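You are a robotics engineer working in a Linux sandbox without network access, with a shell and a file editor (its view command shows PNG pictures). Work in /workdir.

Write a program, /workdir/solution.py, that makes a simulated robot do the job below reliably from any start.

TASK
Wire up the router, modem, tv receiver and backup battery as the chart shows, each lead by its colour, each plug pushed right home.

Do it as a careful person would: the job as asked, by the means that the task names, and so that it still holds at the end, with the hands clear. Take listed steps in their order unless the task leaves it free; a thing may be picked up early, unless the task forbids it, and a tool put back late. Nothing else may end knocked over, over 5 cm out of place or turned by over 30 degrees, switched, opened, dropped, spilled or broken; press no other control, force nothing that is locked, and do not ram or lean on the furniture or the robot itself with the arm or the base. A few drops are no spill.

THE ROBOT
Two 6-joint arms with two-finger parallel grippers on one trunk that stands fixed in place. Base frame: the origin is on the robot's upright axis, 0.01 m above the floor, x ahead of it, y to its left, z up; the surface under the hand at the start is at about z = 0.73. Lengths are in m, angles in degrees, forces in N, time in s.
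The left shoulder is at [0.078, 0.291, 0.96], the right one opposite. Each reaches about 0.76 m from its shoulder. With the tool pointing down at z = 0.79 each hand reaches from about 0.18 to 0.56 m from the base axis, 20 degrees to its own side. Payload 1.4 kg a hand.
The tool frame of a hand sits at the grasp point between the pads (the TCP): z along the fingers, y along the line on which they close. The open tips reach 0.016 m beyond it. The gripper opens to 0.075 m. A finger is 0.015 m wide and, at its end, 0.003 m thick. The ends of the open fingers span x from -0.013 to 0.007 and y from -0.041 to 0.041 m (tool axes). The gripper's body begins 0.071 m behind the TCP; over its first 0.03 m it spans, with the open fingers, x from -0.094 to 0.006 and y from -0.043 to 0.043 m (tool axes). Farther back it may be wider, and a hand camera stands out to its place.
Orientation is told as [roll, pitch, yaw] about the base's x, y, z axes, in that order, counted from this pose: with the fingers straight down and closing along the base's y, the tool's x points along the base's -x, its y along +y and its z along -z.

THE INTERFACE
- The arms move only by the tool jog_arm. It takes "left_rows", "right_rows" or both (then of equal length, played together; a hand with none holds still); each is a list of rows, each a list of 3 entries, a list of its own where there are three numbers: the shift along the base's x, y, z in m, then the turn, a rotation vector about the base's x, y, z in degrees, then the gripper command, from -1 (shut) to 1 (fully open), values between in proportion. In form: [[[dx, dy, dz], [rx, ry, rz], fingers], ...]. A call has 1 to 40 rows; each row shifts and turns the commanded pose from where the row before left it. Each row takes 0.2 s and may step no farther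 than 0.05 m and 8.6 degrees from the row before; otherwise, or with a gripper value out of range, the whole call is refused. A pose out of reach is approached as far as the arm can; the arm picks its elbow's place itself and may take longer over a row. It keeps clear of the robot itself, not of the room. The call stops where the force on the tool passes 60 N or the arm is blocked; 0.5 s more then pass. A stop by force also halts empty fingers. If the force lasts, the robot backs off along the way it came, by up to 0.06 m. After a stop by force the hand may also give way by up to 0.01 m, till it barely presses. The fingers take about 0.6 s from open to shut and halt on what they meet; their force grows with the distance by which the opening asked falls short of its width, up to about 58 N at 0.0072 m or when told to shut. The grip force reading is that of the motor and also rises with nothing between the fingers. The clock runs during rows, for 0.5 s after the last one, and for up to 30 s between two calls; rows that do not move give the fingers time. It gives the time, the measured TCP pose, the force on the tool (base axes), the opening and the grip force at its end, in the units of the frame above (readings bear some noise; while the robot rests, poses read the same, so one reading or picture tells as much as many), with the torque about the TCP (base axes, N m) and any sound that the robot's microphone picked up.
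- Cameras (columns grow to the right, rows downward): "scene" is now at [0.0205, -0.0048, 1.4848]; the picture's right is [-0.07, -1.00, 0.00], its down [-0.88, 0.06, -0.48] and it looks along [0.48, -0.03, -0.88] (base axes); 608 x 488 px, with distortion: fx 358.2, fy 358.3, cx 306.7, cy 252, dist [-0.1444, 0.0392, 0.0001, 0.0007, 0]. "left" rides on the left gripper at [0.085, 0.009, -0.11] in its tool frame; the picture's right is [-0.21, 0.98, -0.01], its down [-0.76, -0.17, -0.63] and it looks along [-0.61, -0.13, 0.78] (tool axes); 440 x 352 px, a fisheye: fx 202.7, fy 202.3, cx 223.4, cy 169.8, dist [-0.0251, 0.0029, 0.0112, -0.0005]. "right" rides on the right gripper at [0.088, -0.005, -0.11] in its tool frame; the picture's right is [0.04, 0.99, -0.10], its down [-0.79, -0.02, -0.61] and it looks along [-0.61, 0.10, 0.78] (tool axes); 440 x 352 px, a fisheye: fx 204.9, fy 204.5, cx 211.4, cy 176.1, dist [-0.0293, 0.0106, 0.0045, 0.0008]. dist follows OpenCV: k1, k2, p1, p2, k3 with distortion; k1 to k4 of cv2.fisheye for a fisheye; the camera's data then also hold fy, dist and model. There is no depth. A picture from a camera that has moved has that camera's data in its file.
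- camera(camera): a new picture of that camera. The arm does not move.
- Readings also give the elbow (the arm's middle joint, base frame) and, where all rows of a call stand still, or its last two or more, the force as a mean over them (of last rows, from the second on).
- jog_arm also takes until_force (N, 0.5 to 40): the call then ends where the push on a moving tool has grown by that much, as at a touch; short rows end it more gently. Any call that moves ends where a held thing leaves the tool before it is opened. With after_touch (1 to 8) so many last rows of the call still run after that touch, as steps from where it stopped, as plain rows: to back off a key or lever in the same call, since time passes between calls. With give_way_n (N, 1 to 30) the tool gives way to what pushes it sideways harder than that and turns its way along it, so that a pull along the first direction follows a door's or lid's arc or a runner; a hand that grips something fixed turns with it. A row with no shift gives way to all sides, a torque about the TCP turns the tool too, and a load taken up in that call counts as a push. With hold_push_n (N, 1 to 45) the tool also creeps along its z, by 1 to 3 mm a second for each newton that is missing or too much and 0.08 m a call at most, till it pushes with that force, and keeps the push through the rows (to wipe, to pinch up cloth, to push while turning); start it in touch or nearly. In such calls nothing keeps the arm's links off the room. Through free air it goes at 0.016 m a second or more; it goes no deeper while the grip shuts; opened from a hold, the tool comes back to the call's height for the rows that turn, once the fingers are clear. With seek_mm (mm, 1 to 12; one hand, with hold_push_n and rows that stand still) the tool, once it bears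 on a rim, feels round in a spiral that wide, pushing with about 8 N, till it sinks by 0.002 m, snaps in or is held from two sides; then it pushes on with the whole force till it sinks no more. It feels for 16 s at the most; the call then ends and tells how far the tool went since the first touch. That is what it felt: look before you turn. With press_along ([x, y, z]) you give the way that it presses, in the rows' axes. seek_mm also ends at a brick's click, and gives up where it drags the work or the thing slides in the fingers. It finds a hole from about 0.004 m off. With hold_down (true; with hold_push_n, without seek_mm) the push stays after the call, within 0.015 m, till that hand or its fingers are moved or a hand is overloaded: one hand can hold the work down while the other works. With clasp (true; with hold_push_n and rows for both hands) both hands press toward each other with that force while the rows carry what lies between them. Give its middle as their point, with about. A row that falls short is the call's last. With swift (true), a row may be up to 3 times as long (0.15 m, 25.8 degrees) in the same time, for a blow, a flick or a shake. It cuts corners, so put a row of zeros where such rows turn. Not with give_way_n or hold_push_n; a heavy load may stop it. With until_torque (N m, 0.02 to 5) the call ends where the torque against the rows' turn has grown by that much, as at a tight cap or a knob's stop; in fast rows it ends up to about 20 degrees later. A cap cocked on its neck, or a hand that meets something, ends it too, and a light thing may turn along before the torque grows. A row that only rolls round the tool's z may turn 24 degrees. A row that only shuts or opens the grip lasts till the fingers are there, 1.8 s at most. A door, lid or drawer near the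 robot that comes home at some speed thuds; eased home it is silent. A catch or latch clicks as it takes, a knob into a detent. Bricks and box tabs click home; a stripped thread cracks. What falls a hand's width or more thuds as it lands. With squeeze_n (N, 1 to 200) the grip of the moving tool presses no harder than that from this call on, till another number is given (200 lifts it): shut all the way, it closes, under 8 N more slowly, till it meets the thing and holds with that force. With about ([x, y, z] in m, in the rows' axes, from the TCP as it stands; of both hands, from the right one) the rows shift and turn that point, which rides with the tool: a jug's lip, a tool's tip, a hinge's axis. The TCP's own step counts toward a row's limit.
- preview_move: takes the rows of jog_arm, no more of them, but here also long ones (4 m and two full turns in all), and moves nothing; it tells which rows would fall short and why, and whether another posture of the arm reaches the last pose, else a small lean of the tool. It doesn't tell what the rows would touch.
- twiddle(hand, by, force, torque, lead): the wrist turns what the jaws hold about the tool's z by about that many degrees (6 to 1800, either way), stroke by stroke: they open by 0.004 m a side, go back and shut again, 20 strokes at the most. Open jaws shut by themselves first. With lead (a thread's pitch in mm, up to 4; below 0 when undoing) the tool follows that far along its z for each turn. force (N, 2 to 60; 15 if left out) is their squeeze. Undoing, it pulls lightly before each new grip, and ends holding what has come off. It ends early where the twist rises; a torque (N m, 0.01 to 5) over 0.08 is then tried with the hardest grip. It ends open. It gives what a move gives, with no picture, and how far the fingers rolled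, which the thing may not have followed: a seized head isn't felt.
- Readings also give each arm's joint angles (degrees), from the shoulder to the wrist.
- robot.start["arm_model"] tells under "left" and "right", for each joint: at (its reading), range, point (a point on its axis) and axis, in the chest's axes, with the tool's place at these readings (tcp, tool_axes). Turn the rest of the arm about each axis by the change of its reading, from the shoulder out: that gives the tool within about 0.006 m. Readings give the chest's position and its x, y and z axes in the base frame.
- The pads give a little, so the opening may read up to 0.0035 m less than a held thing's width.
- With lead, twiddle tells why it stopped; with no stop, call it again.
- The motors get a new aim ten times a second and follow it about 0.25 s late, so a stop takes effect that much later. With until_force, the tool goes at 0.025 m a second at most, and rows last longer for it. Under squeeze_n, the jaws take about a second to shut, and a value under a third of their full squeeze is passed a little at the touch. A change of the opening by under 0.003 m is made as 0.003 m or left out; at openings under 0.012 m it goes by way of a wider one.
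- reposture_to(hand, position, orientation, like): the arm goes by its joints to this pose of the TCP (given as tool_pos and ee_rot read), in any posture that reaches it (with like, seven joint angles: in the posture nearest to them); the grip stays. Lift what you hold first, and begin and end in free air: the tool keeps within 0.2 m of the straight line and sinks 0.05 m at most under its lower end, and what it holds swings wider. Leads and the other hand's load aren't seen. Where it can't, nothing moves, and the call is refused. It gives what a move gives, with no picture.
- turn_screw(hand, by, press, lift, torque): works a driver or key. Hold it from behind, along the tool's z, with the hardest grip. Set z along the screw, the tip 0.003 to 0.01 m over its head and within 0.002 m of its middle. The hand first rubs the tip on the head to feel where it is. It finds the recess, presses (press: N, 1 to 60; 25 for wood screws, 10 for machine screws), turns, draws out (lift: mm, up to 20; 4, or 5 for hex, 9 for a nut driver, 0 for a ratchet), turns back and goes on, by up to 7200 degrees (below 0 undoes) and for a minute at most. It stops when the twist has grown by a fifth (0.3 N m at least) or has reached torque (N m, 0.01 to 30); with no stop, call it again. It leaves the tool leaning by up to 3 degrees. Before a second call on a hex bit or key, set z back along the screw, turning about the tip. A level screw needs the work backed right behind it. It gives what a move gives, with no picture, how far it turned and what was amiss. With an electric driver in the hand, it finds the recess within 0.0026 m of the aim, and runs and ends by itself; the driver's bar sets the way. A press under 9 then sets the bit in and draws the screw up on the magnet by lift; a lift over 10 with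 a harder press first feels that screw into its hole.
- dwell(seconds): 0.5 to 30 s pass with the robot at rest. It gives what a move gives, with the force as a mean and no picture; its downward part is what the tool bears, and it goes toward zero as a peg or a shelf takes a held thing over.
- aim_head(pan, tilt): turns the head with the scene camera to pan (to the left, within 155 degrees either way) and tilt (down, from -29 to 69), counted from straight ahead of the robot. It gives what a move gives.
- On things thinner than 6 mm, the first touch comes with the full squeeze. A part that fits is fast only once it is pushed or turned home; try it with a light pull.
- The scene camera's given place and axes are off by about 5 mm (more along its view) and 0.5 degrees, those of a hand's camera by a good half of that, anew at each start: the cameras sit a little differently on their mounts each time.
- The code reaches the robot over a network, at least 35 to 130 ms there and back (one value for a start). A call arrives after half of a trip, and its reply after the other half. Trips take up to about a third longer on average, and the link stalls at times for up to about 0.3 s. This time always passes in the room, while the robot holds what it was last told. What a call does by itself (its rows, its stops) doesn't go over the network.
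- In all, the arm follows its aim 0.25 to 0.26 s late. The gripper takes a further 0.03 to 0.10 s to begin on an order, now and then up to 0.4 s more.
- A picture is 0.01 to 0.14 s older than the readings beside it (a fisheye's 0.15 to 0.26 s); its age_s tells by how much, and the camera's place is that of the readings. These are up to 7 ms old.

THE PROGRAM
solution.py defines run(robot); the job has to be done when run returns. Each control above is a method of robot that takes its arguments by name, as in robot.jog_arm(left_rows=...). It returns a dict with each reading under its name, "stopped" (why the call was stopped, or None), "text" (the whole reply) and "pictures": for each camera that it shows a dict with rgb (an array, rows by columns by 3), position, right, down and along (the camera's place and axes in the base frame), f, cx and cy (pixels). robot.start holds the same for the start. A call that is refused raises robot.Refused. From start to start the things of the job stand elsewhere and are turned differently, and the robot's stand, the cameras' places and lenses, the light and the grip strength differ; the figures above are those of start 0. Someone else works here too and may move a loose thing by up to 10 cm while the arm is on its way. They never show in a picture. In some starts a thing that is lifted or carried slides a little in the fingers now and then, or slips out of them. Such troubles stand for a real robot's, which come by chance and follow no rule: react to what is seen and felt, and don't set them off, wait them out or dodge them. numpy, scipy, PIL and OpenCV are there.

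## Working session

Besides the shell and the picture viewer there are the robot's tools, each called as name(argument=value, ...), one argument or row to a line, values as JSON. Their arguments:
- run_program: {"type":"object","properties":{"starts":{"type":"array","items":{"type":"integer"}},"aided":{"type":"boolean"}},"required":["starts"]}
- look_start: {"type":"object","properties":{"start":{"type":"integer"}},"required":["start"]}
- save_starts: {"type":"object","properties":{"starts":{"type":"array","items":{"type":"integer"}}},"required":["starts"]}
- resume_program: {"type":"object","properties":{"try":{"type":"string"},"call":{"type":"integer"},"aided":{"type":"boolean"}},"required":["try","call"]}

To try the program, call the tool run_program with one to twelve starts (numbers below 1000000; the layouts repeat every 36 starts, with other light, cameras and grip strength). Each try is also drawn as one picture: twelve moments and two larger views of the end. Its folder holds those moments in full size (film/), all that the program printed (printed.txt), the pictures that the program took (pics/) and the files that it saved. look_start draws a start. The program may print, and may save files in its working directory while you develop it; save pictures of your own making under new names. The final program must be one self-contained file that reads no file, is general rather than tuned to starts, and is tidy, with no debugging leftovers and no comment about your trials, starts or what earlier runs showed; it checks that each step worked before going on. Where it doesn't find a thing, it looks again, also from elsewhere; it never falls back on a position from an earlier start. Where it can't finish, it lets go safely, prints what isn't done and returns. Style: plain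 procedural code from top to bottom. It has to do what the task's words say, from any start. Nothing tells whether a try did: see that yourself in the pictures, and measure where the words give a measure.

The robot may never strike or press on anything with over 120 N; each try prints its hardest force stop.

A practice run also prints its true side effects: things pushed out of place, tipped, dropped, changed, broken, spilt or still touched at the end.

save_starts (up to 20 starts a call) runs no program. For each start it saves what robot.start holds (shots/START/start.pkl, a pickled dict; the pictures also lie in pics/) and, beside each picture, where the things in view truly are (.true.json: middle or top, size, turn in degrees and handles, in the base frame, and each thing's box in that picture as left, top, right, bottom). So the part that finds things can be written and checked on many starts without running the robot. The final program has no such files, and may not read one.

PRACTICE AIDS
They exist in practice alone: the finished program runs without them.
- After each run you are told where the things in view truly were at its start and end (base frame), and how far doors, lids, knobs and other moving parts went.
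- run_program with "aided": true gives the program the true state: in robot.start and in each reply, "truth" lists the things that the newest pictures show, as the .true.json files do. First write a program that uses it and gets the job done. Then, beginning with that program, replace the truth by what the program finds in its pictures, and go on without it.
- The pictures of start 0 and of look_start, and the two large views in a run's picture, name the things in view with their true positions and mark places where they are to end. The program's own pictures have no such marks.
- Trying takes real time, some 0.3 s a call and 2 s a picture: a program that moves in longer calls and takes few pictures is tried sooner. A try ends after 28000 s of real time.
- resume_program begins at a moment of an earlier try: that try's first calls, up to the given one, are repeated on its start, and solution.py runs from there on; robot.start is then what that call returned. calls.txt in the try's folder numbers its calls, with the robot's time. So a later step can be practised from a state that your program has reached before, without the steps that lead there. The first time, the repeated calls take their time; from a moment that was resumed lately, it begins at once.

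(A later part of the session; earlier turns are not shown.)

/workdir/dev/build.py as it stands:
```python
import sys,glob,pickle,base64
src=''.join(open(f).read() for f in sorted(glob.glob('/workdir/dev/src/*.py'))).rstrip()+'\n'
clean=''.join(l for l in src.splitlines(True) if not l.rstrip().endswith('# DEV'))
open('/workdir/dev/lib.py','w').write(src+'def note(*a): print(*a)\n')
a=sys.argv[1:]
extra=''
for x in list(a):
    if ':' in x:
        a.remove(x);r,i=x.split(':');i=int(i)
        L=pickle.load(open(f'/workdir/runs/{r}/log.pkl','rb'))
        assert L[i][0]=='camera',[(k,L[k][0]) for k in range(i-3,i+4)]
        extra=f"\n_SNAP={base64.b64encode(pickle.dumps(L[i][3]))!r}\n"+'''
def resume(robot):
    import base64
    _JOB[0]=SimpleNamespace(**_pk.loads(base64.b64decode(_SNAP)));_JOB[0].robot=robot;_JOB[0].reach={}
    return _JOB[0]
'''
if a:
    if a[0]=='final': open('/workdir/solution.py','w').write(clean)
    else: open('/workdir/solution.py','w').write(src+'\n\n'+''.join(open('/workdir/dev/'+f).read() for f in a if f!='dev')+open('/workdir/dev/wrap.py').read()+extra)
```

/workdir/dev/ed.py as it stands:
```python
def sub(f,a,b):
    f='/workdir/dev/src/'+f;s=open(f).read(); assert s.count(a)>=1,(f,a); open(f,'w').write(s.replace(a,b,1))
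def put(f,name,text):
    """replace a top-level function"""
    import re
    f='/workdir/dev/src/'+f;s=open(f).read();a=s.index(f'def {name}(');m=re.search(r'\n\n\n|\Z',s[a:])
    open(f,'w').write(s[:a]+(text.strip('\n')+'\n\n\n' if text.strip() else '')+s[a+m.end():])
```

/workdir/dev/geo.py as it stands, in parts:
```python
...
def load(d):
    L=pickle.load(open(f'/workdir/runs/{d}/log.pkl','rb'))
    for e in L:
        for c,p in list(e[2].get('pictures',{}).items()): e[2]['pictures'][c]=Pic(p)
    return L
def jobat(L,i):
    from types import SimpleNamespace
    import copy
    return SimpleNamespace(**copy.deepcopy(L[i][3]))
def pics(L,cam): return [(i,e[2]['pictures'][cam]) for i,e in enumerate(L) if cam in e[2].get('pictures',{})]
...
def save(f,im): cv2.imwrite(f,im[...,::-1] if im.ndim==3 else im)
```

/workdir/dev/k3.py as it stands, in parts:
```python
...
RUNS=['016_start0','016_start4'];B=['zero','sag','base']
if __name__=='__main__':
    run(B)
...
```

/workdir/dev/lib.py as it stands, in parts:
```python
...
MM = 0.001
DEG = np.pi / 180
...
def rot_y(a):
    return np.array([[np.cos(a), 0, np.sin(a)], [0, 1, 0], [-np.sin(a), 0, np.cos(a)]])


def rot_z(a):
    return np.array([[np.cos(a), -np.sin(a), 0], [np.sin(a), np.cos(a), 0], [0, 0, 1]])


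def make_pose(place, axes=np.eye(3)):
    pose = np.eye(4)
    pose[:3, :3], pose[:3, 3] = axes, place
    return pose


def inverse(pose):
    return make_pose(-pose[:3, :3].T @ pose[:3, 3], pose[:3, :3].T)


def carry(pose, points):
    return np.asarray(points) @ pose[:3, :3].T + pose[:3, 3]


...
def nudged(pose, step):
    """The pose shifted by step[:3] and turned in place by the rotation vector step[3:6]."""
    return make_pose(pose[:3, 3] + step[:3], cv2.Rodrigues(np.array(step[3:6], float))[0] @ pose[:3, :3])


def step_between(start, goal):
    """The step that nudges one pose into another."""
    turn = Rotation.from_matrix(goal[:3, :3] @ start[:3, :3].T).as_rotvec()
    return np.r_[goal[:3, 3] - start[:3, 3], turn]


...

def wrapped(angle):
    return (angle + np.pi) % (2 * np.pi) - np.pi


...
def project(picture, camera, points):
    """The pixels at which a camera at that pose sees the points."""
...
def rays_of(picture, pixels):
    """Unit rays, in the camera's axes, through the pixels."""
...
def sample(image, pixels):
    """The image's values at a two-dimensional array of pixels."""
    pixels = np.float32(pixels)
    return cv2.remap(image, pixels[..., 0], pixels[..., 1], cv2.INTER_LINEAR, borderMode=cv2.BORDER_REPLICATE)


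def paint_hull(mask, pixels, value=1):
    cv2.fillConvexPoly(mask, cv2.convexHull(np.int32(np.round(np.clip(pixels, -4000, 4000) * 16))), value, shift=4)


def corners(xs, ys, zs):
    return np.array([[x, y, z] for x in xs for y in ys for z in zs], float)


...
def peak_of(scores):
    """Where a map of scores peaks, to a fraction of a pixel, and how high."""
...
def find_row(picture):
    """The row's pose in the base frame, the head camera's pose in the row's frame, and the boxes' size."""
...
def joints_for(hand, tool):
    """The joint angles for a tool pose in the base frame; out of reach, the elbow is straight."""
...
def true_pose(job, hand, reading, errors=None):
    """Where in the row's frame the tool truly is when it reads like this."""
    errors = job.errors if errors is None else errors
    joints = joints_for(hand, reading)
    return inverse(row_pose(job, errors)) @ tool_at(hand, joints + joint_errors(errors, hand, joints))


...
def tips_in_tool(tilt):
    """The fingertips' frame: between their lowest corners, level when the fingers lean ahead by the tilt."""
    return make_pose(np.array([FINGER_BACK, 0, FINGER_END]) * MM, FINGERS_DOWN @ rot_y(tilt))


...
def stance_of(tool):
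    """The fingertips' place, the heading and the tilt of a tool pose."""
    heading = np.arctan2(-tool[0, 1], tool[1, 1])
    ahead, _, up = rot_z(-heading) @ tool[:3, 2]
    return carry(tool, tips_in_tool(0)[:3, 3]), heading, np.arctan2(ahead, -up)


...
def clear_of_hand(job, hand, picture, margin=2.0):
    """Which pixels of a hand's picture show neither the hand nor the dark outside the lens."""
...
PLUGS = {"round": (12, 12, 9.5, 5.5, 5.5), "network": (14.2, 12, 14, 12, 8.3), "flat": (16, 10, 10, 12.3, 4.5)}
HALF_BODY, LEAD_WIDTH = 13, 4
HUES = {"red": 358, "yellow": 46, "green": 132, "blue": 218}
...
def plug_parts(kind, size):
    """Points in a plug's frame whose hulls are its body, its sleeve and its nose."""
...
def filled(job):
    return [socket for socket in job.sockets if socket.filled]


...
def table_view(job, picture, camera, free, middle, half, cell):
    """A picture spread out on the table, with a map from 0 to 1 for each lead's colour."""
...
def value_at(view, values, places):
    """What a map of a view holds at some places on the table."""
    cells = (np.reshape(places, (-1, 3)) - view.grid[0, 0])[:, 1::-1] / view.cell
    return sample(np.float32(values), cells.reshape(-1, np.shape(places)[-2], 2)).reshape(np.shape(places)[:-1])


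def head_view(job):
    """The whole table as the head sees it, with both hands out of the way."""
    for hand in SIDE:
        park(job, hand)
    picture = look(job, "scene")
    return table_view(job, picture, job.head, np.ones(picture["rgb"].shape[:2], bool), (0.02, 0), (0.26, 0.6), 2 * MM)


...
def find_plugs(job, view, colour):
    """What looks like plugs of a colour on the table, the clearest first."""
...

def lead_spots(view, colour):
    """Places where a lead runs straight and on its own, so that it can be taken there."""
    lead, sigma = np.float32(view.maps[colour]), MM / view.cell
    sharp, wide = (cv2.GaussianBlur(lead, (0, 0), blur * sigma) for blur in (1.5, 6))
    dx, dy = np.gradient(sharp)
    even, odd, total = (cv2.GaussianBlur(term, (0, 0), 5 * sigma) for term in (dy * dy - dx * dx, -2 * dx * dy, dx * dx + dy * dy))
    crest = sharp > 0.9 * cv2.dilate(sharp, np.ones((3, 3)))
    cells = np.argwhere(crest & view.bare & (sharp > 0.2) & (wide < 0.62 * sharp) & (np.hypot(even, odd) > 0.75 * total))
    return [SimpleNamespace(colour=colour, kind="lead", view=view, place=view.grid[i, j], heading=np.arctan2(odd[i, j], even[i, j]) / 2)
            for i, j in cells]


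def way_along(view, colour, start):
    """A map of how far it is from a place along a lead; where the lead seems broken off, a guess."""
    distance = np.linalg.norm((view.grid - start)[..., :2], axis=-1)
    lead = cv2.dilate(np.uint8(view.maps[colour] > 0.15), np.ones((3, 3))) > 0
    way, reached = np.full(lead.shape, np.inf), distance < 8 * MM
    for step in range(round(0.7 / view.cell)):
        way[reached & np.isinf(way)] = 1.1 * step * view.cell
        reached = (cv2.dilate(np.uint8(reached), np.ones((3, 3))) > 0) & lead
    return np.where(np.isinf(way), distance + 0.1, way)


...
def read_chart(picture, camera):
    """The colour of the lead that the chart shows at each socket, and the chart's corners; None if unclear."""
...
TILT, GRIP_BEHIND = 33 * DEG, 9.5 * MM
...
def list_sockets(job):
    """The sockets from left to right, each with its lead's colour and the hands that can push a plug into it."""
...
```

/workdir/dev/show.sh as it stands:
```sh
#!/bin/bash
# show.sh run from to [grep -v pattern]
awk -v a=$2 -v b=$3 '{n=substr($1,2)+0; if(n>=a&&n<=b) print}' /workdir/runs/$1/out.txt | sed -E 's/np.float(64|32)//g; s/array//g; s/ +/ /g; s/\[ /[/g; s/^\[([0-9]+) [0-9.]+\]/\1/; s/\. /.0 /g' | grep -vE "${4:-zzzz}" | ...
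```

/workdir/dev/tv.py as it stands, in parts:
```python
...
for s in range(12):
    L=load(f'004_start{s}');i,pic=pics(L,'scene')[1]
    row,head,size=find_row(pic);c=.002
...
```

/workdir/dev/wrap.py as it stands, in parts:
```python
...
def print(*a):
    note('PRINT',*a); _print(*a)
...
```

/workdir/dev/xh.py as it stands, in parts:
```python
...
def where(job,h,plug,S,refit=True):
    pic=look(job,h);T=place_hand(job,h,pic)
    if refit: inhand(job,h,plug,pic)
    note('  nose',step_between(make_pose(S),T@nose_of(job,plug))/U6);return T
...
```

```bash
cd /workdir/dev; cat h1.py h2.py; sed -n '/def outline_of/,$p' old_40_plugs.py; cat ed.py
```

```text
# in-hand dataset: true plug pose in the tool frame at each 'sight' picture
from lib import *
from geo import *
import sys,re,os
np.set_printoptions(precision=1)
U6=np.repeat([MM,DEG],3);out=[]
for r in sys.argv[1:]:
    L=load(r);lines=[l for l in open(f'/workdir/runs/{r}/out.txt') if l[0]=='['];idx=lambda l:int(l[1:].split()[0])
    J=jobat(L,[i for i,e in enumerate(L) if e[0]=='camera'][-1])
    if r.startswith('016'):
        cs=pickle.load(open('mounts016.pkl','rb'))[2*(r[-1]=='4'):]
        for h,c in zip(SIDE,cs): J.mount[h]=find_mount(*c[:4]);print('mount',step_between(c[4],J.mount[h])/U6)
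    def tr(l): m=re.search(r'T(\[.*\]) (\S+) (\S+)',l);return np.array(eval(m[1])),float(m[2]),float(m[3])
    A,Bb=[],[]
    for a,l in zip(lines,lines[1:]):
        if ' IN ' in l: A.append(tr(a)[0]);Bb.append([s for s in J.sockets if ' IN '+s.name in l][0].place-[13*J.size*MM+.0005,0,0])
    A,Bb=np.array(A),np.array(Bb);f=least_squares(lambda x:((A-x[:3])@rot_z(x[3])-Bb).ravel()/MM,[.5,0,.73,0]);W=inverse(make_pose(f.x[:3],rot_z(f.x[3])));print(r,'seat res',f.fun.reshape(-1,3).T.tolist() and f.fun.reshape(-1,3).T)
    for l in lines:
        if ' NEXT ' in l: col=l.split()[3]
        if ' shut: ' in l: w=float(l.split()[4])
        if ' sight ' in l:
            i=idx(l);job=jobat(L,i);job.mount=J.mount;job.size=J.size;h,pic=next(iter(L[i][2]['pictures'].items()));pic=dict(pic,rgb=pic['rgb'])
            T=place_hand(job,h,pic,reaches=(14,7,3,2));c,yaw,tilt=tr(l)
            if T is None: continue
            held=inverse(T)@W@make_pose(c,rot_z((yaw+90)*DEG)@rot_y((90-tilt)*DEG))
            kind=min(PLUGS,key=lambda k:abs(PLUGS[k][0]-w));st=step_between(np.eye(4),inverse(tips_in_tool(TILT))@held)
            job.state={k:v for k,v in job.state.items() if 'width' in k}
            out.append(dict(r=r,i=i,h=h,pic=pic,job=job,colour=col,kind=kind,true=st,T=T));print(i,col,kind,st/U6)
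pickle.dump(out,open('held_'+sys.argv[1][:3]+'.pkl','wb'))
from ov import *
import sys
H=pickle.load(open(sys.argv[1],'rb'));ims=[]
for d in [d for d in H if str(d['i']) in sys.argv[2:]]:
    cam=d['job'].mount[d['h']];P=tips_in_tool(TILT)@nudged(np.eye(4),d['true']*[1,0,1,0,1,0])
    v=View(d['pic'],project(d['pic'],cam,carry(tips_in_tool(TILT),[.008,0,.006])),r=28,k=5,gain=1.4);a=v.out().copy()
    draw_plug(v,cam,P,d['kind'],d['job'].size,(255,0,255));cv2.putText(a,str(d['i']),(3,14),0,.5,(255,0,255));ims.append(np.vstack([a[:,25:-25],v.out()[:,25:-25]]))
save('/tmp/m.png',np.hstack(ims))
def outline_of(picture, camera, pose, hulls):
    """Points, in their own frame, on the outlines of some hulls, and the outward normals in the picture."""
    points, normals = [], []
    for hull in hulls:
        pixels = project(picture, camera, carry(pose, hull))
        order = cv2.convexHull(np.float32(pixels), returnPoints=False)[:, 0]
        for i, j in zip(order, np.roll(order, -1)):
            count = max(1, round(np.linalg.norm(pixels[j] - pixels[i]) / 1.5))
            normal = unit(pixels[j] - pixels[i])[::-1] * [1, -1]
            points += [hull[i] + (hull[j] - hull[i]) * (k + 0.5) / count for k in range(count)]
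            normals += [normal * np.sign(normal @ (pixels[i] - pixels.mean(0)))] * count
    return np.array(points), np.array(normals)


def see_held(job, hand, picture, plug, slack):
    """Where the held plug sits in the tool's frame, by its outline; slack is how far it may have slid and turned."""
    camera, rgb = job.mount[hand], (np.float32(picture["rgb"]) + 4) / job.white[hand]
    free = np.float32(clear_of_hand(job, hand, picture, 0.8))
    if plug.colour == "black":
        likeness = -np.log(rgb.sum(-1)) / 0.6
    else:
        likeness = colour_maps(rgb / rgb.max(-1, keepdims=True), 0.2)[plug.colour]
    hulls = plug_parts(plug.kind, job.size)[:2]
    points, normals = outline_of(picture, camera, plug.held, hulls)

    def moved(step):
        return plug.held @ nudged(np.eye(4), step)

    def standing_out(places):
        pixels = project(picture, camera, places)
        shown = (sample(free, pixels) > 0.5) | (places[..., 0] > FINGER_BACK * MM) & (plug.colour != "black")
        return np.clip(sample(likeness, pixels - 1.8 * normals) - sample(likeness, pixels + 1.8 * normals), -1, 1) * shown

    steps = corners(np.arange(-12, 12.1, 1.5) * MM, np.arange(-7, 7.1, 0.5) * MM, np.arange(-24, 25, 3) * DEG) @ np.eye(6)[[0, 2, 4]]
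    scores = standing_out(np.array([carry(moved(step), points) for step in steps])).sum(1)
    step = steps[(scores - np.hypot(1, steps / slack).sum(1)).argmax()]
    across = np.linspace(-3, 3, 13)[:, None, None]
    for _ in range(5):
        points, normals = outline_of(picture, camera, moved(step), hulls)
        weights = np.clip(standing_out(carry(moved(step), points)[None])[0] * 3 - 0.6, 0, 1)
        pixels = project(picture, camera, carry(moved(step), points))
        profile = sample(rgb, pixels + across * normals)
        inner, outer = profile[:3].mean(0), profile[-3:].mean(0)
        cover = np.clip(((profile - outer) * (inner - outer)).sum(-1) / (((inner - outer) ** 2).sum(-1) + 1e-6), 0, 1)
        edges = pixels + normals * 0.5 * (cover - 0.5).sum(0)[:, None]

        def misfit(x):
            seen = project(picture, camera, carry(moved(x * slack), points))
            return np.r_[((seen - edges) * normals).sum(1) * weights / 0.7, x]

        fit = least_squares(misfit, step / slack, loss="soft_l1", f_scale=0.7)
        step = fit.x * slack
    return moved(step), weights.sum()


def sub(f,a,b):
    f='/workdir/dev/src/'+f;s=open(f).read(); assert s.count(a)>=1,(f,a); open(f,'w').write(s.replace(a,b,1))
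def put(f,name,text):
    """replace a top-level function"""
    import re
    f='/workdir/dev/src/'+f;s=open(f).read();a=s.index(f'def {name}(');m=re.search(r'\n\n\n|\Z',s[a:])
    open(f,'w').write(s[:a]+(text.strip('\n')+'\n\n\n' if text.strip() else '')+s[a+m.end():])
```

```bash
cd /workdir/dev; cat > /tmp/a.py <<'E'
from lib import *
from geo import *
np.set_printoptions(precision=1)
for r,i in(('016_start0',575),('016_start4',596),('016_start4',728)):
    L=load(r);print(r,i,L[i][4]);print(L[i][2]['text'][:700])
    c=max(k for k in range(i) if L[k][0]=='camera');job=jobat(L,c)
    h='left' if 'left_rows' in L[i][1] else 'right'
    print('before',L[i-1][2][h+'_joint angles'],L[i-1][2][h+'_ft_force'],L[i-1][2]['clock'],'after',L[i][2][h+'_joint angles'],L[i][2]['clock'])
    a=L[i][3]['aim'][h]
    for n,row in enumerate(L[i][1][h+'_rows'][:20]):
        a=nudged(a,np.r_[row[0],np.array(row[1])*DEG]);p,y,t=stance_of(true_pose(job,h,a));print(n+1,joints_for(h,a)/DEG,p/MM,round(y/DEG),round(t/DEG))
E
PYTHONPATH=. python3 /tmp/a.py | cut -c1-260
```

```text
Traceback (most recent call last):
  File "/tmp/a.py", line 1, in <module>
    from lib import *
  File "/workdir/dev/lib.py", line 10, in <module>
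    import cv2
ModuleNotFoundError: No module named 'cv2'
```

```bash
cd /workdir/dev; cp /tmp/a.py a.py; python3 a.py | cut -c1-260
```

```text
016_start0 575 draw_out/lay_down/travel/move/aim_at/send
clock: 1041.2
left_tool_pos: [0.422, 0.1151, 0.7588]
left_ee_rot: [-2.6, -29.3, 3.5]
left_ft_force: [3.3, 0.1, -7.0]
left_ft_torque: [-0.07, 0.14, -0.03]
left_grip_width: 0.0025
left_finger_force: 57.9
left_joint angles: [29.5, 33.5, 0.0, 118.7, 1.3, 103.2, 29.2]
left_elbow: [0.2038, 0.2191, 1.18]
right_tool_pos: [0.1797, -0.5987, 0.948]
right_ee_rot: [0.4, -19.6, -67.1]
right_ft_force: [-0.6, 1.1, -0.2]
right_ft_torque: [0.03, -0.03, -0.05]
right_grip_width: 0.0323
right_finger_force: 0.0
right_joint angles: [-68.4, 2.9, 0.0, 108.7, 48.8, 89.2, -1.2]
right_elbow: [0.0718, -0.3311, 1.2241]
left joints allow a turn about the tool's z of: [150.0, -90.0]
chest position: [0.0001, 0.0001, 0.9598]
before [31.7, 36.1, 0.0, 118.9, -1.7, 108.7, 29.0] [-1.5, 1.7, 5.0] 1039.2 after [29.5, 33.5, 0.0, 118.7, 1.3, 103.2, 29.2] 1041.2
1 [-31.8  32.6  28.9 -87.7  19.   28.9] [-67.3 136.2  19.8] 7 33
2 [-31.7  27.8  27.  -81.2  18.8  29. ] [-65.4 135.2  52.4] 7 33
3 [-31.6  23.7  24.2 -74.5  18.7  29. ] [-63.5 134.1  85. ] 7 33
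4 [-30.3  20.7  28.5 -76.1  18.2  28. ] [-73.6 149.3  85. ] 7 33
5 [-28.9  17.9  32.6 -77.6  17.8  26.9] [-83.6 164.4  85. ] 7 33
6 [-27.4  15.   36.5 -79.   17.2  25.9] [-93.7 179.6  85. ] 8 33
7 [-25.6  12.1  40.3 -80.2  16.7  24.8] [-103.7  194.7   85. ] 8 33
8 [-23.8   9.2  43.8 -81.1  16.1  23.8] [-113.7  209.9   85. ] 9 33
9 [-21.7   6.4  47.2 -81.9  15.5  22.7] [-123.8  225.    85. ] 10 33
10 [-21.7  12.3  50.2 -90.9  15.5  22.7] [-123.8  225.    52.5] 10 33
11 [ -21.7   19.5   52.1 -100.    15.5   22.7] [-123.8  225.    20. ] 10 33
12 [ -21.7   22.3   52.6 -103.3   15.5   22.7] [-123.8  225.     8. ] 10 33
13 [ -21.7   24.3   52.7 -105.5   15.5   22.7] [-123.8  225.    -0. ] 10 33
14 [ -21.7   25.3   52.8 -106.5   15.5   22.7] [-123.8  225.    -4. ] 10 33
016_start4 596 fetch/lay_down/travel/move/aim_at/send
clock: 980.0
left_tool_pos: [0.3499, 0.2145, 0.7761]
left_ee_rot: [-52.0, -9.2, 75.0]
left_ft_force: [-1.9, 0.7, -4.0]
left_ft_torque: [-0.04, -0.12, 0.01]
left_grip_width: 0.0103
left_finger_force: 60.0
left_joint angles: [8.5, 35.9, 0.0, 172.0, -80.5, 90.5, 78.8]
left_elbow: [0.2329, 0.2742, 1.174]
right_tool_pos: [0.179, -0.5957, 0.9431]
right_ee_rot: [-0.9, -19.8, -68.2]
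right_ft_force: [0.2, 0.3, 0.2]
right_ft_torque: [0.02, -0.01, -0.01]
right_grip_width: 0.0301
right_finger_force: 0.1
right_joint angles: [-67.6, 2.1, 0.0, 110.7, 47.4, 91.1, 0.6]
right_elbow: [0.0709, -0.3283, 1.2241]
left joints allow a turn about the tool's z of: [200.0, -20.0]
chest position: [-0.0, -0.0, 0.9601]
ch
before [10.2, 31.5, 0.0, 117.1, 24.0, 102.2, 68.7] [-5.4, 2.5, 25.1] 976.5 after [8.5, 35.9, 0.0, 172.0, -80.5, 90.5, 78.8] 980.0
1 [-10.5  27.6  25.8 -60.7  11.6  69.6] [-121.1  323.8   21.3] 65 15
2 [-10.3  23.4  23.2 -54.1  11.9  69.1] [-120.6  326.    53.1] 65 15
3 [-10.2  20.   19.8 -47.4  12.2  68.7] [-120.   328.1   84.9] 64 15
4 [-15.3  17.6  23.2 -46.9  16.8  76.6] [-134.2  312.5   84.9] 67 19
5 [-14.5  11.5  32.1 -56.6  14.7  76.3] [-136.8  310.2   83.8] 67 19
6 [-13.7   5.8  40.7 -66.5  12.5  76.1] [-139.3  308.    82.9] 68 19
7 [-12.8   0.9  49.  -76.6  10.1  76.2] [-141.5  305.7   82.3] 68 19
8 [-11.8  -3.1  57.1 -87.3   7.6  76.5] [-143.6  303.4   82.1] 68 20
9 [-10.7  -5.9  64.9 -99.    5.   77.2] [-145.5  301.1   82.4] 69 20
10 [  -9.5   -6.5   72.3 -112.4    2.3   78.1] [-147.1  298.9   83.3] 69 22
11 [  -8.3   -3.5   79.2 -128.9   -0.3   79.5] [-148.2  296.8   84.9] 70 23
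12 [  -8.3   11.3   81.2 -145.3   -0.3   79.5] [-148.3  296.8   56.4] 70 23
13 [  -8.3   27.8   81.3 -161.6   -0.3   79.5] [-148.1  296.8   27. ] 70 23
14 [  -8.3   34.4   80.8 -167.6   -0.3   79.5] [-148.1  296.8   15. ] 70 23
15 [  -8.3   38.6   80.2 -171.3   -0.3   79.5] [-148.1  296.8    7. ] 70 23
16 [  -8.3   40.6   79.9 -173.    -0.3   79.5] [-148.1  296.8    3. ] 70 23
016_start4 728 wire_up/fetch/lay_down/let_go/set_fingers/send
clock: 1217.9
left_tool_pos: [0.1786, 0.5962, 0.9417]
left_ee_rot: [0.6, -20.1, 68.2]
left_ft_force: [-0.5, -4.0, -2.5]
left_mean force: [-1.47, -4.06, -2.2]
left_ft_torque: [0.02, -0.06, 0.03]
left_grip_width: 0.0324
left_finger_force: 0.1
left_joint angles: [-67.9, 1.9, 0.0, 111.3, 46.6, 90.7, 0.3]
left_elbow: [0.071, 0.327, 1.2239]
right_tool_pos: [0.3267, -0.1906, 0.7591]
right_ee_rot: [-48.9, -4.6, 117.4]
right_ft_force: [2.1, 1.0, 11.7]
right_mean force: [1.3, 0.6, 7.81]
right_ft_torque: [-0.35, 0.75, 0.0]
right_grip_width: 0.0319
right_finger_force: 0.0
right_joint angles: [30.8, 42.4, 0.0, 172.7, -84.1, 89.6, -84.3]
right_elbow: [0.23, -0.199, 1.1551]
right hand out of reach, approac
before [30.6, 44.0, 0.0, 172.3, -84.2, 89.2, -82.7] [1.9, 3.2, 35.2] 1216.1 after [30.8, 42.4, 0.0, 172.7, -84.1, 89.6, -84.3] 1217.9
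1 [  30.4   45.6   81.7 -175.4    1.3   81.1] [-146.3 -101.9    3. ] 110 22
```

```bash
cd /workdir/dev; export OMP_NUM_THREADS=1; cat > h3.py <<'E'
from lib import *
from geo import *
import sys
np.set_printoptions(precision=1)
def see_held(job, hand, held, plug, picture):
    camera, parts, half, reach = job.mount[hand], plug_parts(plug.kind, job.size), 26, 11
    middle = np.round(project(picture, camera, held[:3, 3]))
    window = middle + np.dstack(np.meshgrid(*[np.arange(-half - reach, half + reach + 1)] * 2))
    rgb = sample(np.float32(picture["rgb"]), window) + 4
    if plug.colour == "black":
        likeness = -np.log(rgb.mean(-1) + 20)
    else:
        tint = cv2.cvtColor(np.float32([[[HUES[plug.colour], 1, 1]]]), cv2.COLOR_HSV2RGB)[0, 0]
        likeness = rgb @ (tint - tint.mean()) / (rgb.max(-1) + K)
    def shade(points, pose):
        mask = np.zeros((6 * half + 3,) * 2, np.float32)
        paint_hull(mask, (project(picture, camera, carry(pose, points)) - middle + half) * 3 + 1)
        return cv2.resize(mask, (2 * half + 1,) * 2, interpolation=cv2.INTER_AREA)
    rise = cv2.Sobel(cv2.GaussianBlur(likeness,(0,0),.6), cv2.CV_32F, 0, 1); side= cv2.Sobel(cv2.GaussianBlur(likeness,(0,0),.6), cv2.CV_32F, 1, 0)
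    if plug.colour=='black':
        free=sample(np.float32(clear_of_hand(job,hand,picture,1)),window);rise*=free;side*=free
    out=[]
    for pitch in np.arange(-20, 25, 2) * DEG:
        pose = held @ make_pose([0, 0, 0], rot_y(pitch))
        body = shade(parts[0], pose)
        sleeve=shade(parts[1],pose)
        keep=1-cv2.dilate(sleeve,np.ones((3,3)))
        b=cv2.GaussianBlur(body,(0,0),.6)
        scores = cv2.matchTemplate(rise, cv2.Sobel(b, cv2.CV_32F, 0, 1)*keep, cv2.TM_CCORR)+SW*cv2.matchTemplate(side, cv2.Sobel(b, cv2.CV_32F, 1, 0)*keep, cv2.TM_CCORR)
        at,score=peak_of(scores[:,reach-3:reach+4])
        out.append((score,pitch,at-[3,reach],pose))
    score,pitch,shift,pose=max(out,key=lambda o:o[0])
    p=project(picture,camera,held[:3,3])+shift
    place=camera[:3,3]+camera[:3,:3]@rays_of(picture,p)*np.linalg.norm(held[:3,3]-camera[:3,3])
    return make_pose(place,pose[:3,:3]),score
H=pickle.load(open('held_016.pkl','rb'))
for K,SW in ((60,.3),(1000,.3),(60,1)):
  E=[]
  for d in H:
    job=d['job'];plug=SimpleNamespace(colour=d['colour'],kind=d['kind']);T=tips_in_tool(TILT)
    P=T@nudged(np.eye(4),d['true']*[1,1,1,0,1,0])
    held=T@make_pose([d['true'][0],0,.0063])
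    got,score=see_held(job,d['h'],held,plug,d['pic'])
    st=step_between(np.eye(4),inverse(T)@got);n=[(13+PLUGS[d['kind']][2])*MM,0,0]
    e=(carry(inverse(T)@got,n)-carry(inverse(T)@P,n))/MM;e0=(carry(inverse(T)@held,n)-carry(inverse(T)@P,n))/MM
    E.append([e[1],e[2],(st[4]-d['true'][4])/DEG,e0[1],e0[2]])
    if (K,SW)==(60,.3):print(d['i'],d['colour'],d['kind'],'x %.1f pitch true %.0f got %.0f'%(d['true'][0]/MM,d['true'][4]/DEG,st[4]/DEG),'nose err',e[1:],'blind',e0[1:],'score %.1f'%score)
  print(K,SW,np.median(E,0),np.median(abs(E-np.median(E,0)),0))
E
python3 h3.py
```

```text
69 green round x -0.4 pitch true -1 got 4 nose err [-0.1 -1.5] blind [-0.6 -0.6] score 54.5
94 green round x -6.4 pitch true -2 got 0 nose err [-0.5  0.2] blind [-0.5 -0.7] score 64.6
111 green round x -6.3 pitch true -2 got 0 nose err [-0.4  0.3] blind [-0.5 -0.8] score 66.0
146 green round x 0.9 pitch true -1 got 0 nose err [-0.7  0.5] blind [-0.6 -0.9] score 54.1
168 black round x 5.9 pitch true -0 got 10 nose err [ -0. -10.] blind [-0.1 -1.1] score 100.2
198 black round x 3.2 pitch true 12 got 22 nose err [ 0.2 -4.7] blind [0.3 1. ] score 215.6
215 black round x 2.8 pitch true 9 got 20 nose err [ 0.9 -5.5] blind [0.5 0.1] score 194.0
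314 yellow network x -0.5 pitch true 5 got 10 nose err [-0.3 -2.8] blind [-0.2 -0.1] score 119.0
351 yellow network x 2.1 pitch true -3 got 2 nose err [ 0.1 -1.1] blind [ 0.2 -0.8] score 101.9
464 blue network x 3.9 pitch true -1 got 4 nose err [ 0.1 -1.1] blind [-0.4  0.1] score 105.6
610 blue network x -4.1 pitch true 16 got 18 nose err [-0.4  0.3] blind [-0.6  4.6] score 101.9
619 blue network x -4.2 pitch true 17 got 20 nose err [-0.7 -1. ] blind [-0.8  4.3] score 101.8
732 blue network x -5.0 pitch true 19 got 18 nose err [-0.7  0.5] blind [-0.9  3. ] score 112.4
749 blue network x -5.4 pitch true 19 got 20 nose err [-1.   0.3] blind [-0.9  3.6] score 109.6
837 blue network x 3.2 pitch true 15 got 14 nose err [-1.5  0.8] blind [-1.3  3.2] score 77.1
854 blue network x 3.2 pitch true 13 got 14 nose err [-0.7 -0.3] blind [-0.6  2.5] score 72.2
910 blue network x -5.8 pitch true 16 got 18 nose err [-0.8 -1.1] blind [-0.8  2.5] score 92.4
919 blue network x -6.0 pitch true 16 got 18 nose err [-0.9 -0.2] blind [-1.1  3.4] score 90.2
956 blue network x -5.8 pitch true 18 got 18 nose err [-0.6  1.3] blind [-0.5  4.3] score 94.5
965 blue network x -5.5 pitch true 18 got 18 nose err [-0.5  1.6] blind [-0.5  4.7] score 106.6
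50 blue network x 3.6 pitch true 2 got 6 nose err [-0.2 -0.4] blind [-0.5  1. ] score 129.7
67 blue network x 4.2 pitch true 3 got 6 nose err [-0.5 -0.4] blind [-0.7  1.4] score 118.7
119 black round x 6.0 pitch true -1 got 10 nose err [-0.2 -8.9] blind [-0.2  0. ] score 113.1
155 black round x 4.9 pitch true 4 got -12 nose err [-2.  -1.6] blind [0.1 0.2] score 164.1
227 blue network x 7.1 pitch true -2 got 2 nose err [-0.4 -0.8] blind [-0.5 -1. ] score 116.9
341 green round x 5.3 pitch true 0 got 4 nose err [0.3 0.3] blind [0.4 0.6] score 53.6
414 red flat x 6.9 pitch true 1 got 2 nose err [0.1 0.2] blind [-0.1  0.2] score 184.0
494 green round x 2.5 pitch true 3 got 6 nose err [0.4 0.6] blind [0.3 1.2] score 60.0
519 red round x 2.3 pitch true -2 got -6 nose err [0.3 2.5] blind [ 0.2 -1.2] score 119.5
637 yellow network x 8.4 pitch true -1 got 0 nose err [ 0.3 -0.3] blind [ 0.6 -0.4] score 107.6
60 0.3 [-0.4 -0.3  2.3 -0.5  0.4] [0.3 0.8 1.8 0.3 1.2]
1000 0.3 [-0.5 -0.6  3.5 -0.5  0.4] [0.3 0.8 1.8 0.3 1.2]
60 1 [-0.3  0.3  0.4 -0.5  0.4] [0.3 0.9 2.1 0.3 1.2]
```

```bash
cd /workdir/dev; W=110 ./show.sh 016_start0 246 300 'down:|laid'; cat > a.py <<'E'
from lib import *
from geo import *
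L=load('016_start0');job=jobat(L,246);last=None
for i in range(246,282):
    t=[(x['name'][4:9],(carry(inverse(job.row),x['centre'])/MM).round().astype(int).tolist()) for x in L[i][2].get('truth',[]) if 'red' in x['name']]
    if last is None or len(t)!=len(last) or (t and np.abs(np.subtract([x[1] for x in t],[x[1] for x in last])).max()>8): print(i,t)
    last=t
E
python3 a.py
```

```text
246 NEXT red ('round', ([-172., 276.]), 135, 0.82) 0
248 see round [-173.5 277.5] 133 score 0.88 crowd 0.0
248 grip ('left', (3, 15, (0.0)))
250 see round [-175.0 279.] 133 score 0.87 crowd 0.01
254 shut: width 12.0 ahead 3.9 z -1.6 F[1.1 0.1 -8.2] w11.1 T[0.326, 0.263, 0.736] 41.0 90
254 lay at [-124.0 175.] -100 cost 0.6 lean 0.0
258 see round [-129.3 172.0 ] -155 score 0.88 crowd 0.25
258 grip ('left', (3, 15, (3.8)))
260 see round [-130.0 172.] -155 score 0.88 crowd 0.17
264 shut: width 11.8 ahead 3.2 z -0.0 F[0.7 -0.2 -7.1] w10.9 T[0.364, 0.155, 0.736] 113.0 90
264 lay at [-124.0 75.] -120 cost 0.8 lean 0.0
268 see round [-122.5 74.3] -128 score 0.87 crowd 0.11
268 grip ('left', (0, 15, (1.6)))
270 see round [-123.3 71.3] -128 score 0.9 crowd 0.29
274 shut: width 11.8 ahead 8.8 z 1.6 F[0.6 0.2 -6.0 ] w10.9 T[0.367, 0.056, 0.736] 139.0 90
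274 lay at [-124.0 425.] 100 cost 1.0 lean 0.0
278 heard thud, thud
279 see round [-156.3 468.5] -88 score 0.12 crowd 0.0
279 grip None
279 SETBACK
282 NEXT yellow ('network', ([-118., -372.]), 151, 0.85) 0
284 see network [-122.5 -377.2] 149 score 0.91 crowd 0.14
284 grip ('right', (3, 15, (1.7)))
286 see network [-123.3 -378.0 ] 148 score 0.92 crowd 0.3
289 shut: width 14.1 ahead -2.5 z -1.1 F[2.4 0.5 -10.6] w13.2 T[0.342, -0.389, 0.736] 56.0 90
289 lay at [-78.0 -275.] 80 cost 1.0 lean 0.0
293 see network [-90.0 -286.2] 110 score 0.93 crowd 0.14
293 grip ('right', (0, 15, (1.5)))
295 see network [-90.0 -284.7] 110 score 0.93 crowd 0.03
299 shut: width 14.1 ahead 6.6 z -1.9 F[0.1 0.2 -6.8] w13.2 T[0.382, -0.297, 0.736] 17.0 90
299 lay at [-124.0 75.] 100 cost 1.5 lean 0.0
246 [('lead', [-26, 311, -5]), ('round', [-172, 275, -1]), ('flat ', [-170, 360, -2])]
255 [('lead', [-36, 316, -4]), ('round', [-120, 173, 1]), ('flat ', [-181, 362, -2])]
256 [('lead', [-23, 316, -5]), ('round', [-124, 169, -1]), ('flat ', [-181, 362, -2])]
265 [('lead', [-86, 267, -4]), ('round', [-121, 74, 1]), ('flat ', [-240, 364, -2])]
269 [('lead', [-90, 273, -3]), ('round', [-123, 75, -1]), ('flat ', [-262, 353, -15])]
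275 [('lead', [-220, 299, -93]), ('round', [-118, 419, 59]), ('flat ', [-235, 277, -356])]
276 [('lead', [-233, 291, -114]), ('round', [-119, 421, 3]), ('flat ', [-270, 241, -370])]
277 [('lead', [-246, 336, -153]), ('round', [-120, 414, 1]), ('flat ', [-243, 340, -426])]
278 [('lead', [-221, 441, -741]), ('round', [-364, 351, -741]), ('flat ', [-311, 381, -742])]
281 [('lead', [-221, 440, -741])]
```

```bash
cd /workdir/dev; for r in 016_start0 016_start4; do grep -B1 ' IN ' ../runs/$r/out.txt | grep -v '^--' | paste - - | sed -E 's/.*T\[[^]]*\]//; s/off.*//' ; grep ' sight ' ../runs/$r/out.txt | sed -E 's/^\[([0-9]+).*T\[[^]]*\]/\1/' | tr '\n' ';'; echo; done; python3 - <<'E'
import json,glob,numpy as np
for s in range(36):
    T=json.load(open(glob.glob(f'/workdir/shots/{s}/pics/*scene*.true.json')[0]))['things']
    print(s,' '.join(f"{t['name'][0]}{t['name'].split()[1][0]}{t['yaw']:.0f}"+(f"/{t['tilt']}" if abs(t.get('tilt',0)-90)>2 else '') for t in T if 'plug' in t['name'] and 'round' not in t['name']),end=' | ')
E
```

```text
 -93.0 91	[77 143.3]   IN ROUTER POWER green round left 
 -93.0 89	[154 267.2]   IN BACKUP BATTERY 9 V green round right 
 -92.0 91	[175 302.5]   IN BACKUP BATTERY 12 V black round right 
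 -92.0 87	[242 403.2]   IN MODEM POWER black round right 
 -91.0 92	[327 556.3]   IN ROUTER WAN yellow network right 
 -92.0 89	[363 614.6]   IN MODEM LAN yellow network right 
 -93.0 92	[474 832.5]   IN ROUTER LAN blue network left 
69 -94.0 91;94 -91.0 92;111 -93.0 92;146 -92.0 91;168 -92.0 90;198 -94.0 77;215 -95.0 73;314 -91.0 85;351 -93.0 91;464 -93.0 90;610 -92.0 73;619 -92.0 71;732 -94.0 70;749 -93.0 69;837 -93.0 75;854 -92.0 76;910 -91.0 72;919 -92.0 71;956 -91.0 71;965 -92.0 70;
 -96.0 91	[133 212.2]   IN BACKUP BATTERY 12 V black round right 
 -96.0 83	[171 272.5]   IN MODEM POWER black round right 
 -96.0 90	[260 398.1]   IN TV RECEIVER LAN blue network left 
 -95.0 90	[386 633.6]   IN ROUTER POWER green round right 
 -97.0 88	[452 736.8]   IN BACKUP BATTERY 5 V red flat left 
 -96.0 90	[506 829.3]   IN BACKUP BATTERY 9 V green round right 
 -96.0 90	[529 865.9]   IN TV RECEIVER POWER red round left 
 -96.0 92	[645 1061.0]   IN MODEM LAN yellow network right 
50 -97.0 87;67 -96.0 85;119 -96.0 90;155 -96.0 85;227 -96.0 91;341 -96.0 90;414 -97.0 88;494 -97.0 87;519 -97.0 91;637 -97.0 91;
0 bn61 bn70 rf81 yn90 yn46 | 1 bn38 bn73 rf117 yn46 yn94 | 2 bn89 bn95 rf96 yn65 yn62 | 3 bn80 bn68 rf64 yn119 yn112 | 4 bn121 bn136 rf65 yn121 yn121 | 5 bn118 bn109 rf49 yn133 yn126 | 6 bn60 bn62 rf73 yn123 yn122 | 7 bn47 bn48 rf105 yn82 yn92 | 8 bn117 bn117 rf117 yn74 yn78 | 9 bn42 bn28 rf92 yn111 yn81 | 10 bn63 bn63 rf169 yn78 yn73 | 11 bn119 bn119 rf77 yn53 yn102 | 12 bn109 bn115 rf127 yn102 yn84 | 13 bn106 bn113 rf118 yn120 yn113 | 14 bn116 bn116 rf85 yn116 yn113 | 15 bn91 bn84 rf112 yn59 yn59 | 16 bn117 bn96 rf99 yn89 yn117 | 17 bn82 bn89 rf46 yn42 yn40 | 18 bn110 bn110 rf16 yn66 yn51 | 19 bn-17 bn107 rf129 yn139 yn139 | 20 bn128 bn128 rf129 yn131 yn131 | 21 bn76 bn80 rf84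 yn143 yn86 | 22 bn103 bn88 rf93 yn76 yn76 | 23 bn49 bn50 rf107 yn57 yn54 | 24 bn143 bn100 rf113 yn77 yn71 | 25 bn102 bn94 rf62/85 yn84/87 yn74 | 26 bn89 bn61 rf94 yn83 yn96 | 27 bn83 bn77 rf81 yn118 yn118 | 28 bn107 bn93 rf69 yn114 yn114 | 29 bn125/101 bn100 rf140 yn116 yn102 | 30 bn79 bn41 rf92 yn66 yn65 | 31 bn73 bn82 rf86 yn110 yn117 | 32 bn113 bn113 rf73 yn47 yn77 | 33 bn141 bn122 rf131 yn135 yn106 | 34 bn97 bn89 rf149 yn142 yn143 | 35 bn59 bn59 rf133 yn69 yn64 | 
```

```bash
cd /workdir/dev; export OMP_NUM_THREADS=1; cp -r src src016; cat > a.py <<'E'
from ed import *
put('40_plugs.py','lead_spots','''
def search_lead(view, spot):
    """The stretch of a lead that lies nearest to a spot and runs about its way."""
    line = corners(np.arange(-12, 13, 2), (-1, 1), [0]) * MM
    options = list(product(np.arange(-9, 9.1, 0.75) * MM, spot.heading + np.arange(-24, 25, 4) * DEG))
    across = rot_z(spot.heading)[:, 1]
    scores = value_at(view, view.maps[spot.colour], [spot.place + aside * across + line @ rot_z(way).T for aside, way in options]).mean(1)
    best = np.argmax(scores - 25 * np.abs(options)[:, 0])
    return SimpleNamespace(colour=spot.colour, kind="lead", view=view, score=scores[best], heading=options[best][1],
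                           place=spot.place + options[best][0] * across)
''')
put('40_plugs.py','way_along','''
def trace_lead(view, colour, start, heading):
    """Follows a lead from the middle of a plug with this heading; gives places along it and its way at each."""
    found = np.minimum(view.maps[colour] / 0.4, 1) - 0.5
    gains = np.float32(np.where(view.bare & (view.clutter < 0.3), found, np.maximum(found, -0.08)))
    bends = np.linspace(-30, 30, 9) * DEG
    ways = np.full((1, 5), heading + np.pi)
    paths = start + direction(ways) * np.arange(5)[:, None] * TRACE_STEP
    scores, best = np.zeros(1), (0, paths[0], ways[0])
    while scores.max() > best[0] - 5 and ways.shape[1] < 140:
        way, parent = (ways[:, -1:] + bends).ravel(), np.repeat(np.arange(len(ways)), len(bends))
        place = paths[parent, -1] + direction(way) * TRACE_STEP
        score = (scores[:, None] - 2 * bends ** 2).ravel() + value_at(view, gains, place)
        order = np.argsort(-score)
        states = np.round(np.c_[place[:, :2] / (3 * MM), way / (15 * DEG)]) @ [1e6, 1e3, 1]
        kept = order[np.sort(np.unique(states[order], return_index=True)[1])[:300]]
        again = (np.linalg.norm(paths[parent[kept], :-3] - place[kept, None], axis=-1) < 5.5 * MM).any(1)
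        scores = score[kept] - 0.9 * again
        paths, ways = np.hstack([paths[parent[kept]], place[kept, None]]), np.c_[ways[parent[kept]], way[kept]]
        if scores.max() > best[0]:
            best = scores.max(), paths[scores.argmax()], ways[scores.argmax()]
    return best[1:]


def end_of(view, colour, start, heading):
    """The far end of a lead, as a plug that could not be made out."""
    path, ways = trace_lead(view, colour, start, heading)
    return SimpleNamespace(colour=colour, kind=None, view=view, score=0, place=path[-3], heading=ways[-5:-2].mean())


def loose_ends(job, colour):
    """The ends of a lead that are in no socket, each with the lead's path from it and with the other end."""
    view = job.scene
    seated = [SimpleNamespace(place=as_seen(view, socket.place - [HALF_BODY * MM, 0, 0]), heading=0.0)
              for socket in filled(job) if socket.colour == colour]
    ends = find_plugs(job, view, colour)[:4]
    for end in ends:
        end.path, end.ways = trace_lead(view, colour, end.place, end.heading)
    ends = sorted((end for end in ends if end.score + len(end.path) / 40 > 0.9),
                  key=lambda end: -end.score - min(len(end.path), 25) / 60)[:2 - len(seated)]
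    while len(ends + seated) < 2:
        if ends + seated:
            end = end_of(view, colour, (ends + seated)[0].place, (ends + seated)[0].heading)
        else:
            clearest = view.grid.reshape(-1, 3)[(cv2.blur(view.maps[colour], (25, 25)) * view.maps[colour]).argmax()]
            end = end_of(view, colour, clearest, max(np.arange(0, 360, 30) * DEG, key=lambda way: value_at(
                view, view.maps[colour], clearest - direction(way) * np.arange(8)[:, None] * TRACE_STEP).sum()))
        end.path, end.ways = trace_lead(view, colour, end.place, end.heading)
        ends.append(end)
    for end, other in zip(ends, (ends + seated)[::-1]):
        end.other = other
    return ends


def windings(end, side):
    """The headings of a lead's two ends, counted so that turning both to nought leaves no loop in it.

    The side is 1 if this end goes into the left one of the lead's sockets, else -1.
    """
    other, first = end.other, min(20, len(end.path) - 1)
    last = first + np.linalg.norm(end.path[first:] - other.place + 0.04 * direction(other.heading), axis=1).argmin()
    x, y, _ = other.place - end.path[last]
    bend = np.unwrap([*end.ways[:last + 1], np.arctan2(y, x), other.heading])[-1] - end.ways[0]
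    others = wrapped(other.heading + side * 45 * DEG) - side * 45 * DEG
    return others + side * np.pi - bend, others
''')
sub('40_plugs.py','''def head_view(job):''','''def as_seen(view, points):
    """The places on the table at which points above it show in a view."""
    sights = points - view.eye
    return view.eye + sights * (view.grid[0, 0, 2] - view.eye[2]) / sights[..., 2:]


def head_view(job):''')
sub('40_plugs.py','HUES = ','TRACE_STEP = 5 * MM\nHUES = ')
sub('10_head.py','def wrapped(','''def direction(heading):
    return np.stack([np.cos(heading), np.sin(heading), np.zeros_like(heading)], -1)


def wrapped(''')
E
python3 a.py; tail -c 50 src/40_plugs.py | xxd | tail -2; python3 build.py
cat > t2.py <<'E'
from lib import *
from geo import *
import time,sys
def draw(job,tag):
    v=job.scene;k=1.0;im=np.ascontiguousarray(np.uint8(np.clip(v.rgb*150,0,255))[::-1,::-1])
    px=lambda p:np.int32(np.round((v.grid[-1,-1]-p)[...,1::-1]/v.cell*16))
    txt=''
    for c in sorted({s.colour for s in job.sockets if not s.filled}):
        S=[s for s in job.sockets if s.colour==c]
        for n,e in enumerate(loose_ends(job,c)):
            if n==0: cv2.polylines(im,[px(e.path)],False,(255,0,255),1,cv2.LINE_AA,4)
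            cv2.line(im,px(e.place).tolist(),px(e.place+.03*direction(e.heading)).tolist(),(0,255,255) if e.kind else (255,128,0),1,cv2.LINE_AA,4)
            txt+=f" {c[:3]}:{(e.kind or '?')[0]}{e.score:.1f} L{len(e.path)} "+'/'.join('%.0f'%(windings(e,sd)[0]/DEG) +('' if S[0].filled or S[1].filled else '(%.0f)'%(windings(e,sd)[1]/DEG)) +'lr'[sd<0] for sd,s in sorted(zip((1,-1),S),key=lambda a:(a[1].filled,abs(np.subtract(*windings(e,a[0])))))[:1])
    print(tag,txt);cv2.putText(im,str(tag),(280,14),0,.5,(255,0,255));return im
def out(ims):
    ims+=[ims[0]*0]*(-len(ims)%3);save('/tmp/m.png',np.vstack([np.hstack(ims[i:i+3]) for i in range(0,len(ims),3)]))
if __name__=='__main__':
  ims=[]
  for s in map(int,sys.argv[1:]):
    L=load(f'004_start{s}');i,pic=pics(L,'scene')[1]
    job=SimpleNamespace(errors=np.zeros(22),reach={})
    job.row,job.head,job.size=find_row(pic);c=read_chart(pic,job.head)
    job.colours, job.chart = c[0], np.array([c[1].min(0) - 0.01, c[1].max(0) + 0.01])
    job.sockets=list_sockets(job)
    job.scene=table_view(job,pic,job.head,np.ones(pic['rgb'].shape[:2],bool),[0.02,0],[.26,.6],.002);t=time.time()
    ims.append(draw(job,s))
  print(time.time()-t);out(ims)
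E
python3 t2.py 0 1 2 3 4 5 6 7 8 9 10 11
```

```text
0  bla:r0.8 L80 -164(-146)l bla:r0.7 L80 214(196)r blu:n0.7 L105 160(155)r blu:n0.7 L101 -205(-200)l gre:r0.8 L85 78(61)l gre:r0.8 L86 61(78)r red:f0.9 L58 173(131)r red:r0.8 L129 -229(-187)l yel:n0.8 L140 502(189)r yel:n0.8 L136 -171(-218)l
1  bla:r0.7 L27 124(148)r bla:r0.8 L13 148(124)l blu:n0.8 L90 150(119)r blu:n0.7 L98 -241(-210)l gre:r0.7 L84 79(94)l gre:r0.7 L84 94(79)r red:f0.8 L124 -164(-124)r red:f0.8 L117 -124(-164)l yel:n0.8 L124 178(124)r yel:n0.7 L124 -236(-182)l
2  bla:r0.8 L79 -180(-209)l bla:r0.7 L79 151(180)r blu:n0.8 L94 193(182)r blu:n0.8 L95 -178(-167)l gre:r0.6 L13 -272(-97)l gre:?0.0 L13 263(88)l red:f0.7 L67 166(189)r red:f0.7 L58 189(166)r yel:n0.8 L135 -194(-198)l yel:n0.8 L140 162(166)r
3  bla:r0.8 L85 -158(-14)r bla:r0.7 L13 346(202)r blu:n0.8 L92 -193(-211)l blu:n0.8 L90 149(167)r gre:r0.8 L84 95(124)l gre:r0.7 L84 124(95)r red:f0.8 L135 151(148)r red:r0.8 L132 148(151)r yel:n0.8 L130 201(205)r yel:n0.8 L140 -155(-159)l
4  bla:r0.8 L77 -202(-214)l bla:r0.8 L78 146(158)r blu:n0.8 L79 230(214)r blu:n0.8 L79 -146(-130)l gre:r0.6 L85 50(47)r gre:r0.6 L85 47(50)l red:f0.8 L120 -198(-155)l red:f0.7 L121 205(162)r yel:n0.7 L136 -143(-141)l yel:n0.7 L137 -141(-143)l
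5  bla:r0.7 L80 166(173)r bla:r0.7 L80 -187(-194)l blu:n0.8 L90 -166(-178)l blu:n0.8 L89 182(194)r gre:r0.7 L85 87(47)l gre:r0.6 L85 47(87)r red:f0.8 L122 126(155)r red:r0.8 L132 155(126)l yel:n0.8 L140 207(209)r yel:n0.7 L140 -151(-153)l
6  bla:r0.8 L78 -189(-191)l bla:r0.8 L79 169(171)r blu:n0.8 L90 146(144)r blu:n0.8 L90 -216(-214)l gre:r0.7 L83 126(128)r gre:r0.7 L84 128(126)l red:f0.8 L58 160(203)r red:r0.8 L124 -157(-200)l yel:n0.8 L133 211(214)r yel:n0.8 L140 -146(-149)l
7  bla:r0.8 L80 144(166)r bla:r0.7 L79 -194(-216)l blu:n0.8 L36 142(144)r blu:n0.8 L96 -216(-218)l gre:r0.6 L85 112(97)l gre:?0.0 L85 97(112)r red:f0.8 L137 203(205)r red:f0.8 L130 -155(-157)l yel:n0.8 L140 -173(-160)l yel:n0.7 L140 200(187)r
8  bla:r0.7 L79 166(182)r bla:r0.6 L79 -178(-194)l blu:n0.8 L80 209(207)r blu:n0.8 L80 -153(-151)l gre:r0.6 L84 88(124)l gre:r0.6 L84 124(88)r red:f0.8 L126 196(67)r red:f0.7 L11 67(196)r yel:n0.8 L133 -195(-187)l yel:n0.8 L138 173(165)r
9  bla:r0.8 L78 -184(-202)l bla:r0.8 L79 158(176)r blu:n0.8 L92 127(113)l blu:n0.8 L91 113(127)r gre:r0.7 L86 74(57)l gre:r0.6 L85 57(74)r red:r0.8 L128 -189(-178)l red:f0.8 L121 -178(-189)l yel:n0.8 L140 533(205)r yel:n0.8 L137 -155(-187)l
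10  bla:r0.8 L80 -153(-128)r bla:r0.8 L80 -128(-153)l blu:n0.8 L111 139(139)r blu:n0.7 L109 -221(-221)l gre:r0.7 L84 115(132)l gre:r0.6 L83 132(115)r red:f0.8 L120 246(200)r red:f0.8 L130 -160(-114)l yel:n0.8 L140 153(164)r yel:n0.7 L140 -196(-207)l
11  bla:r0.8 L79 175(203)r bla:r0.7 L79 -157(-185)l blu:n0.9 L80 214(216)r blu:n0.8 L79 -144(-146)l gre:r0.7 L85 99(90)l gre:r0.7 L84 90(99)r red:f0.8 L120 -193(-131)r red:f0.8 L130 -131(-193)l yel:n0.8 L138 -208(-164)l yel:n0.8 L123 196(152)r
1.8323273658752441bash: xxd: command not found
```

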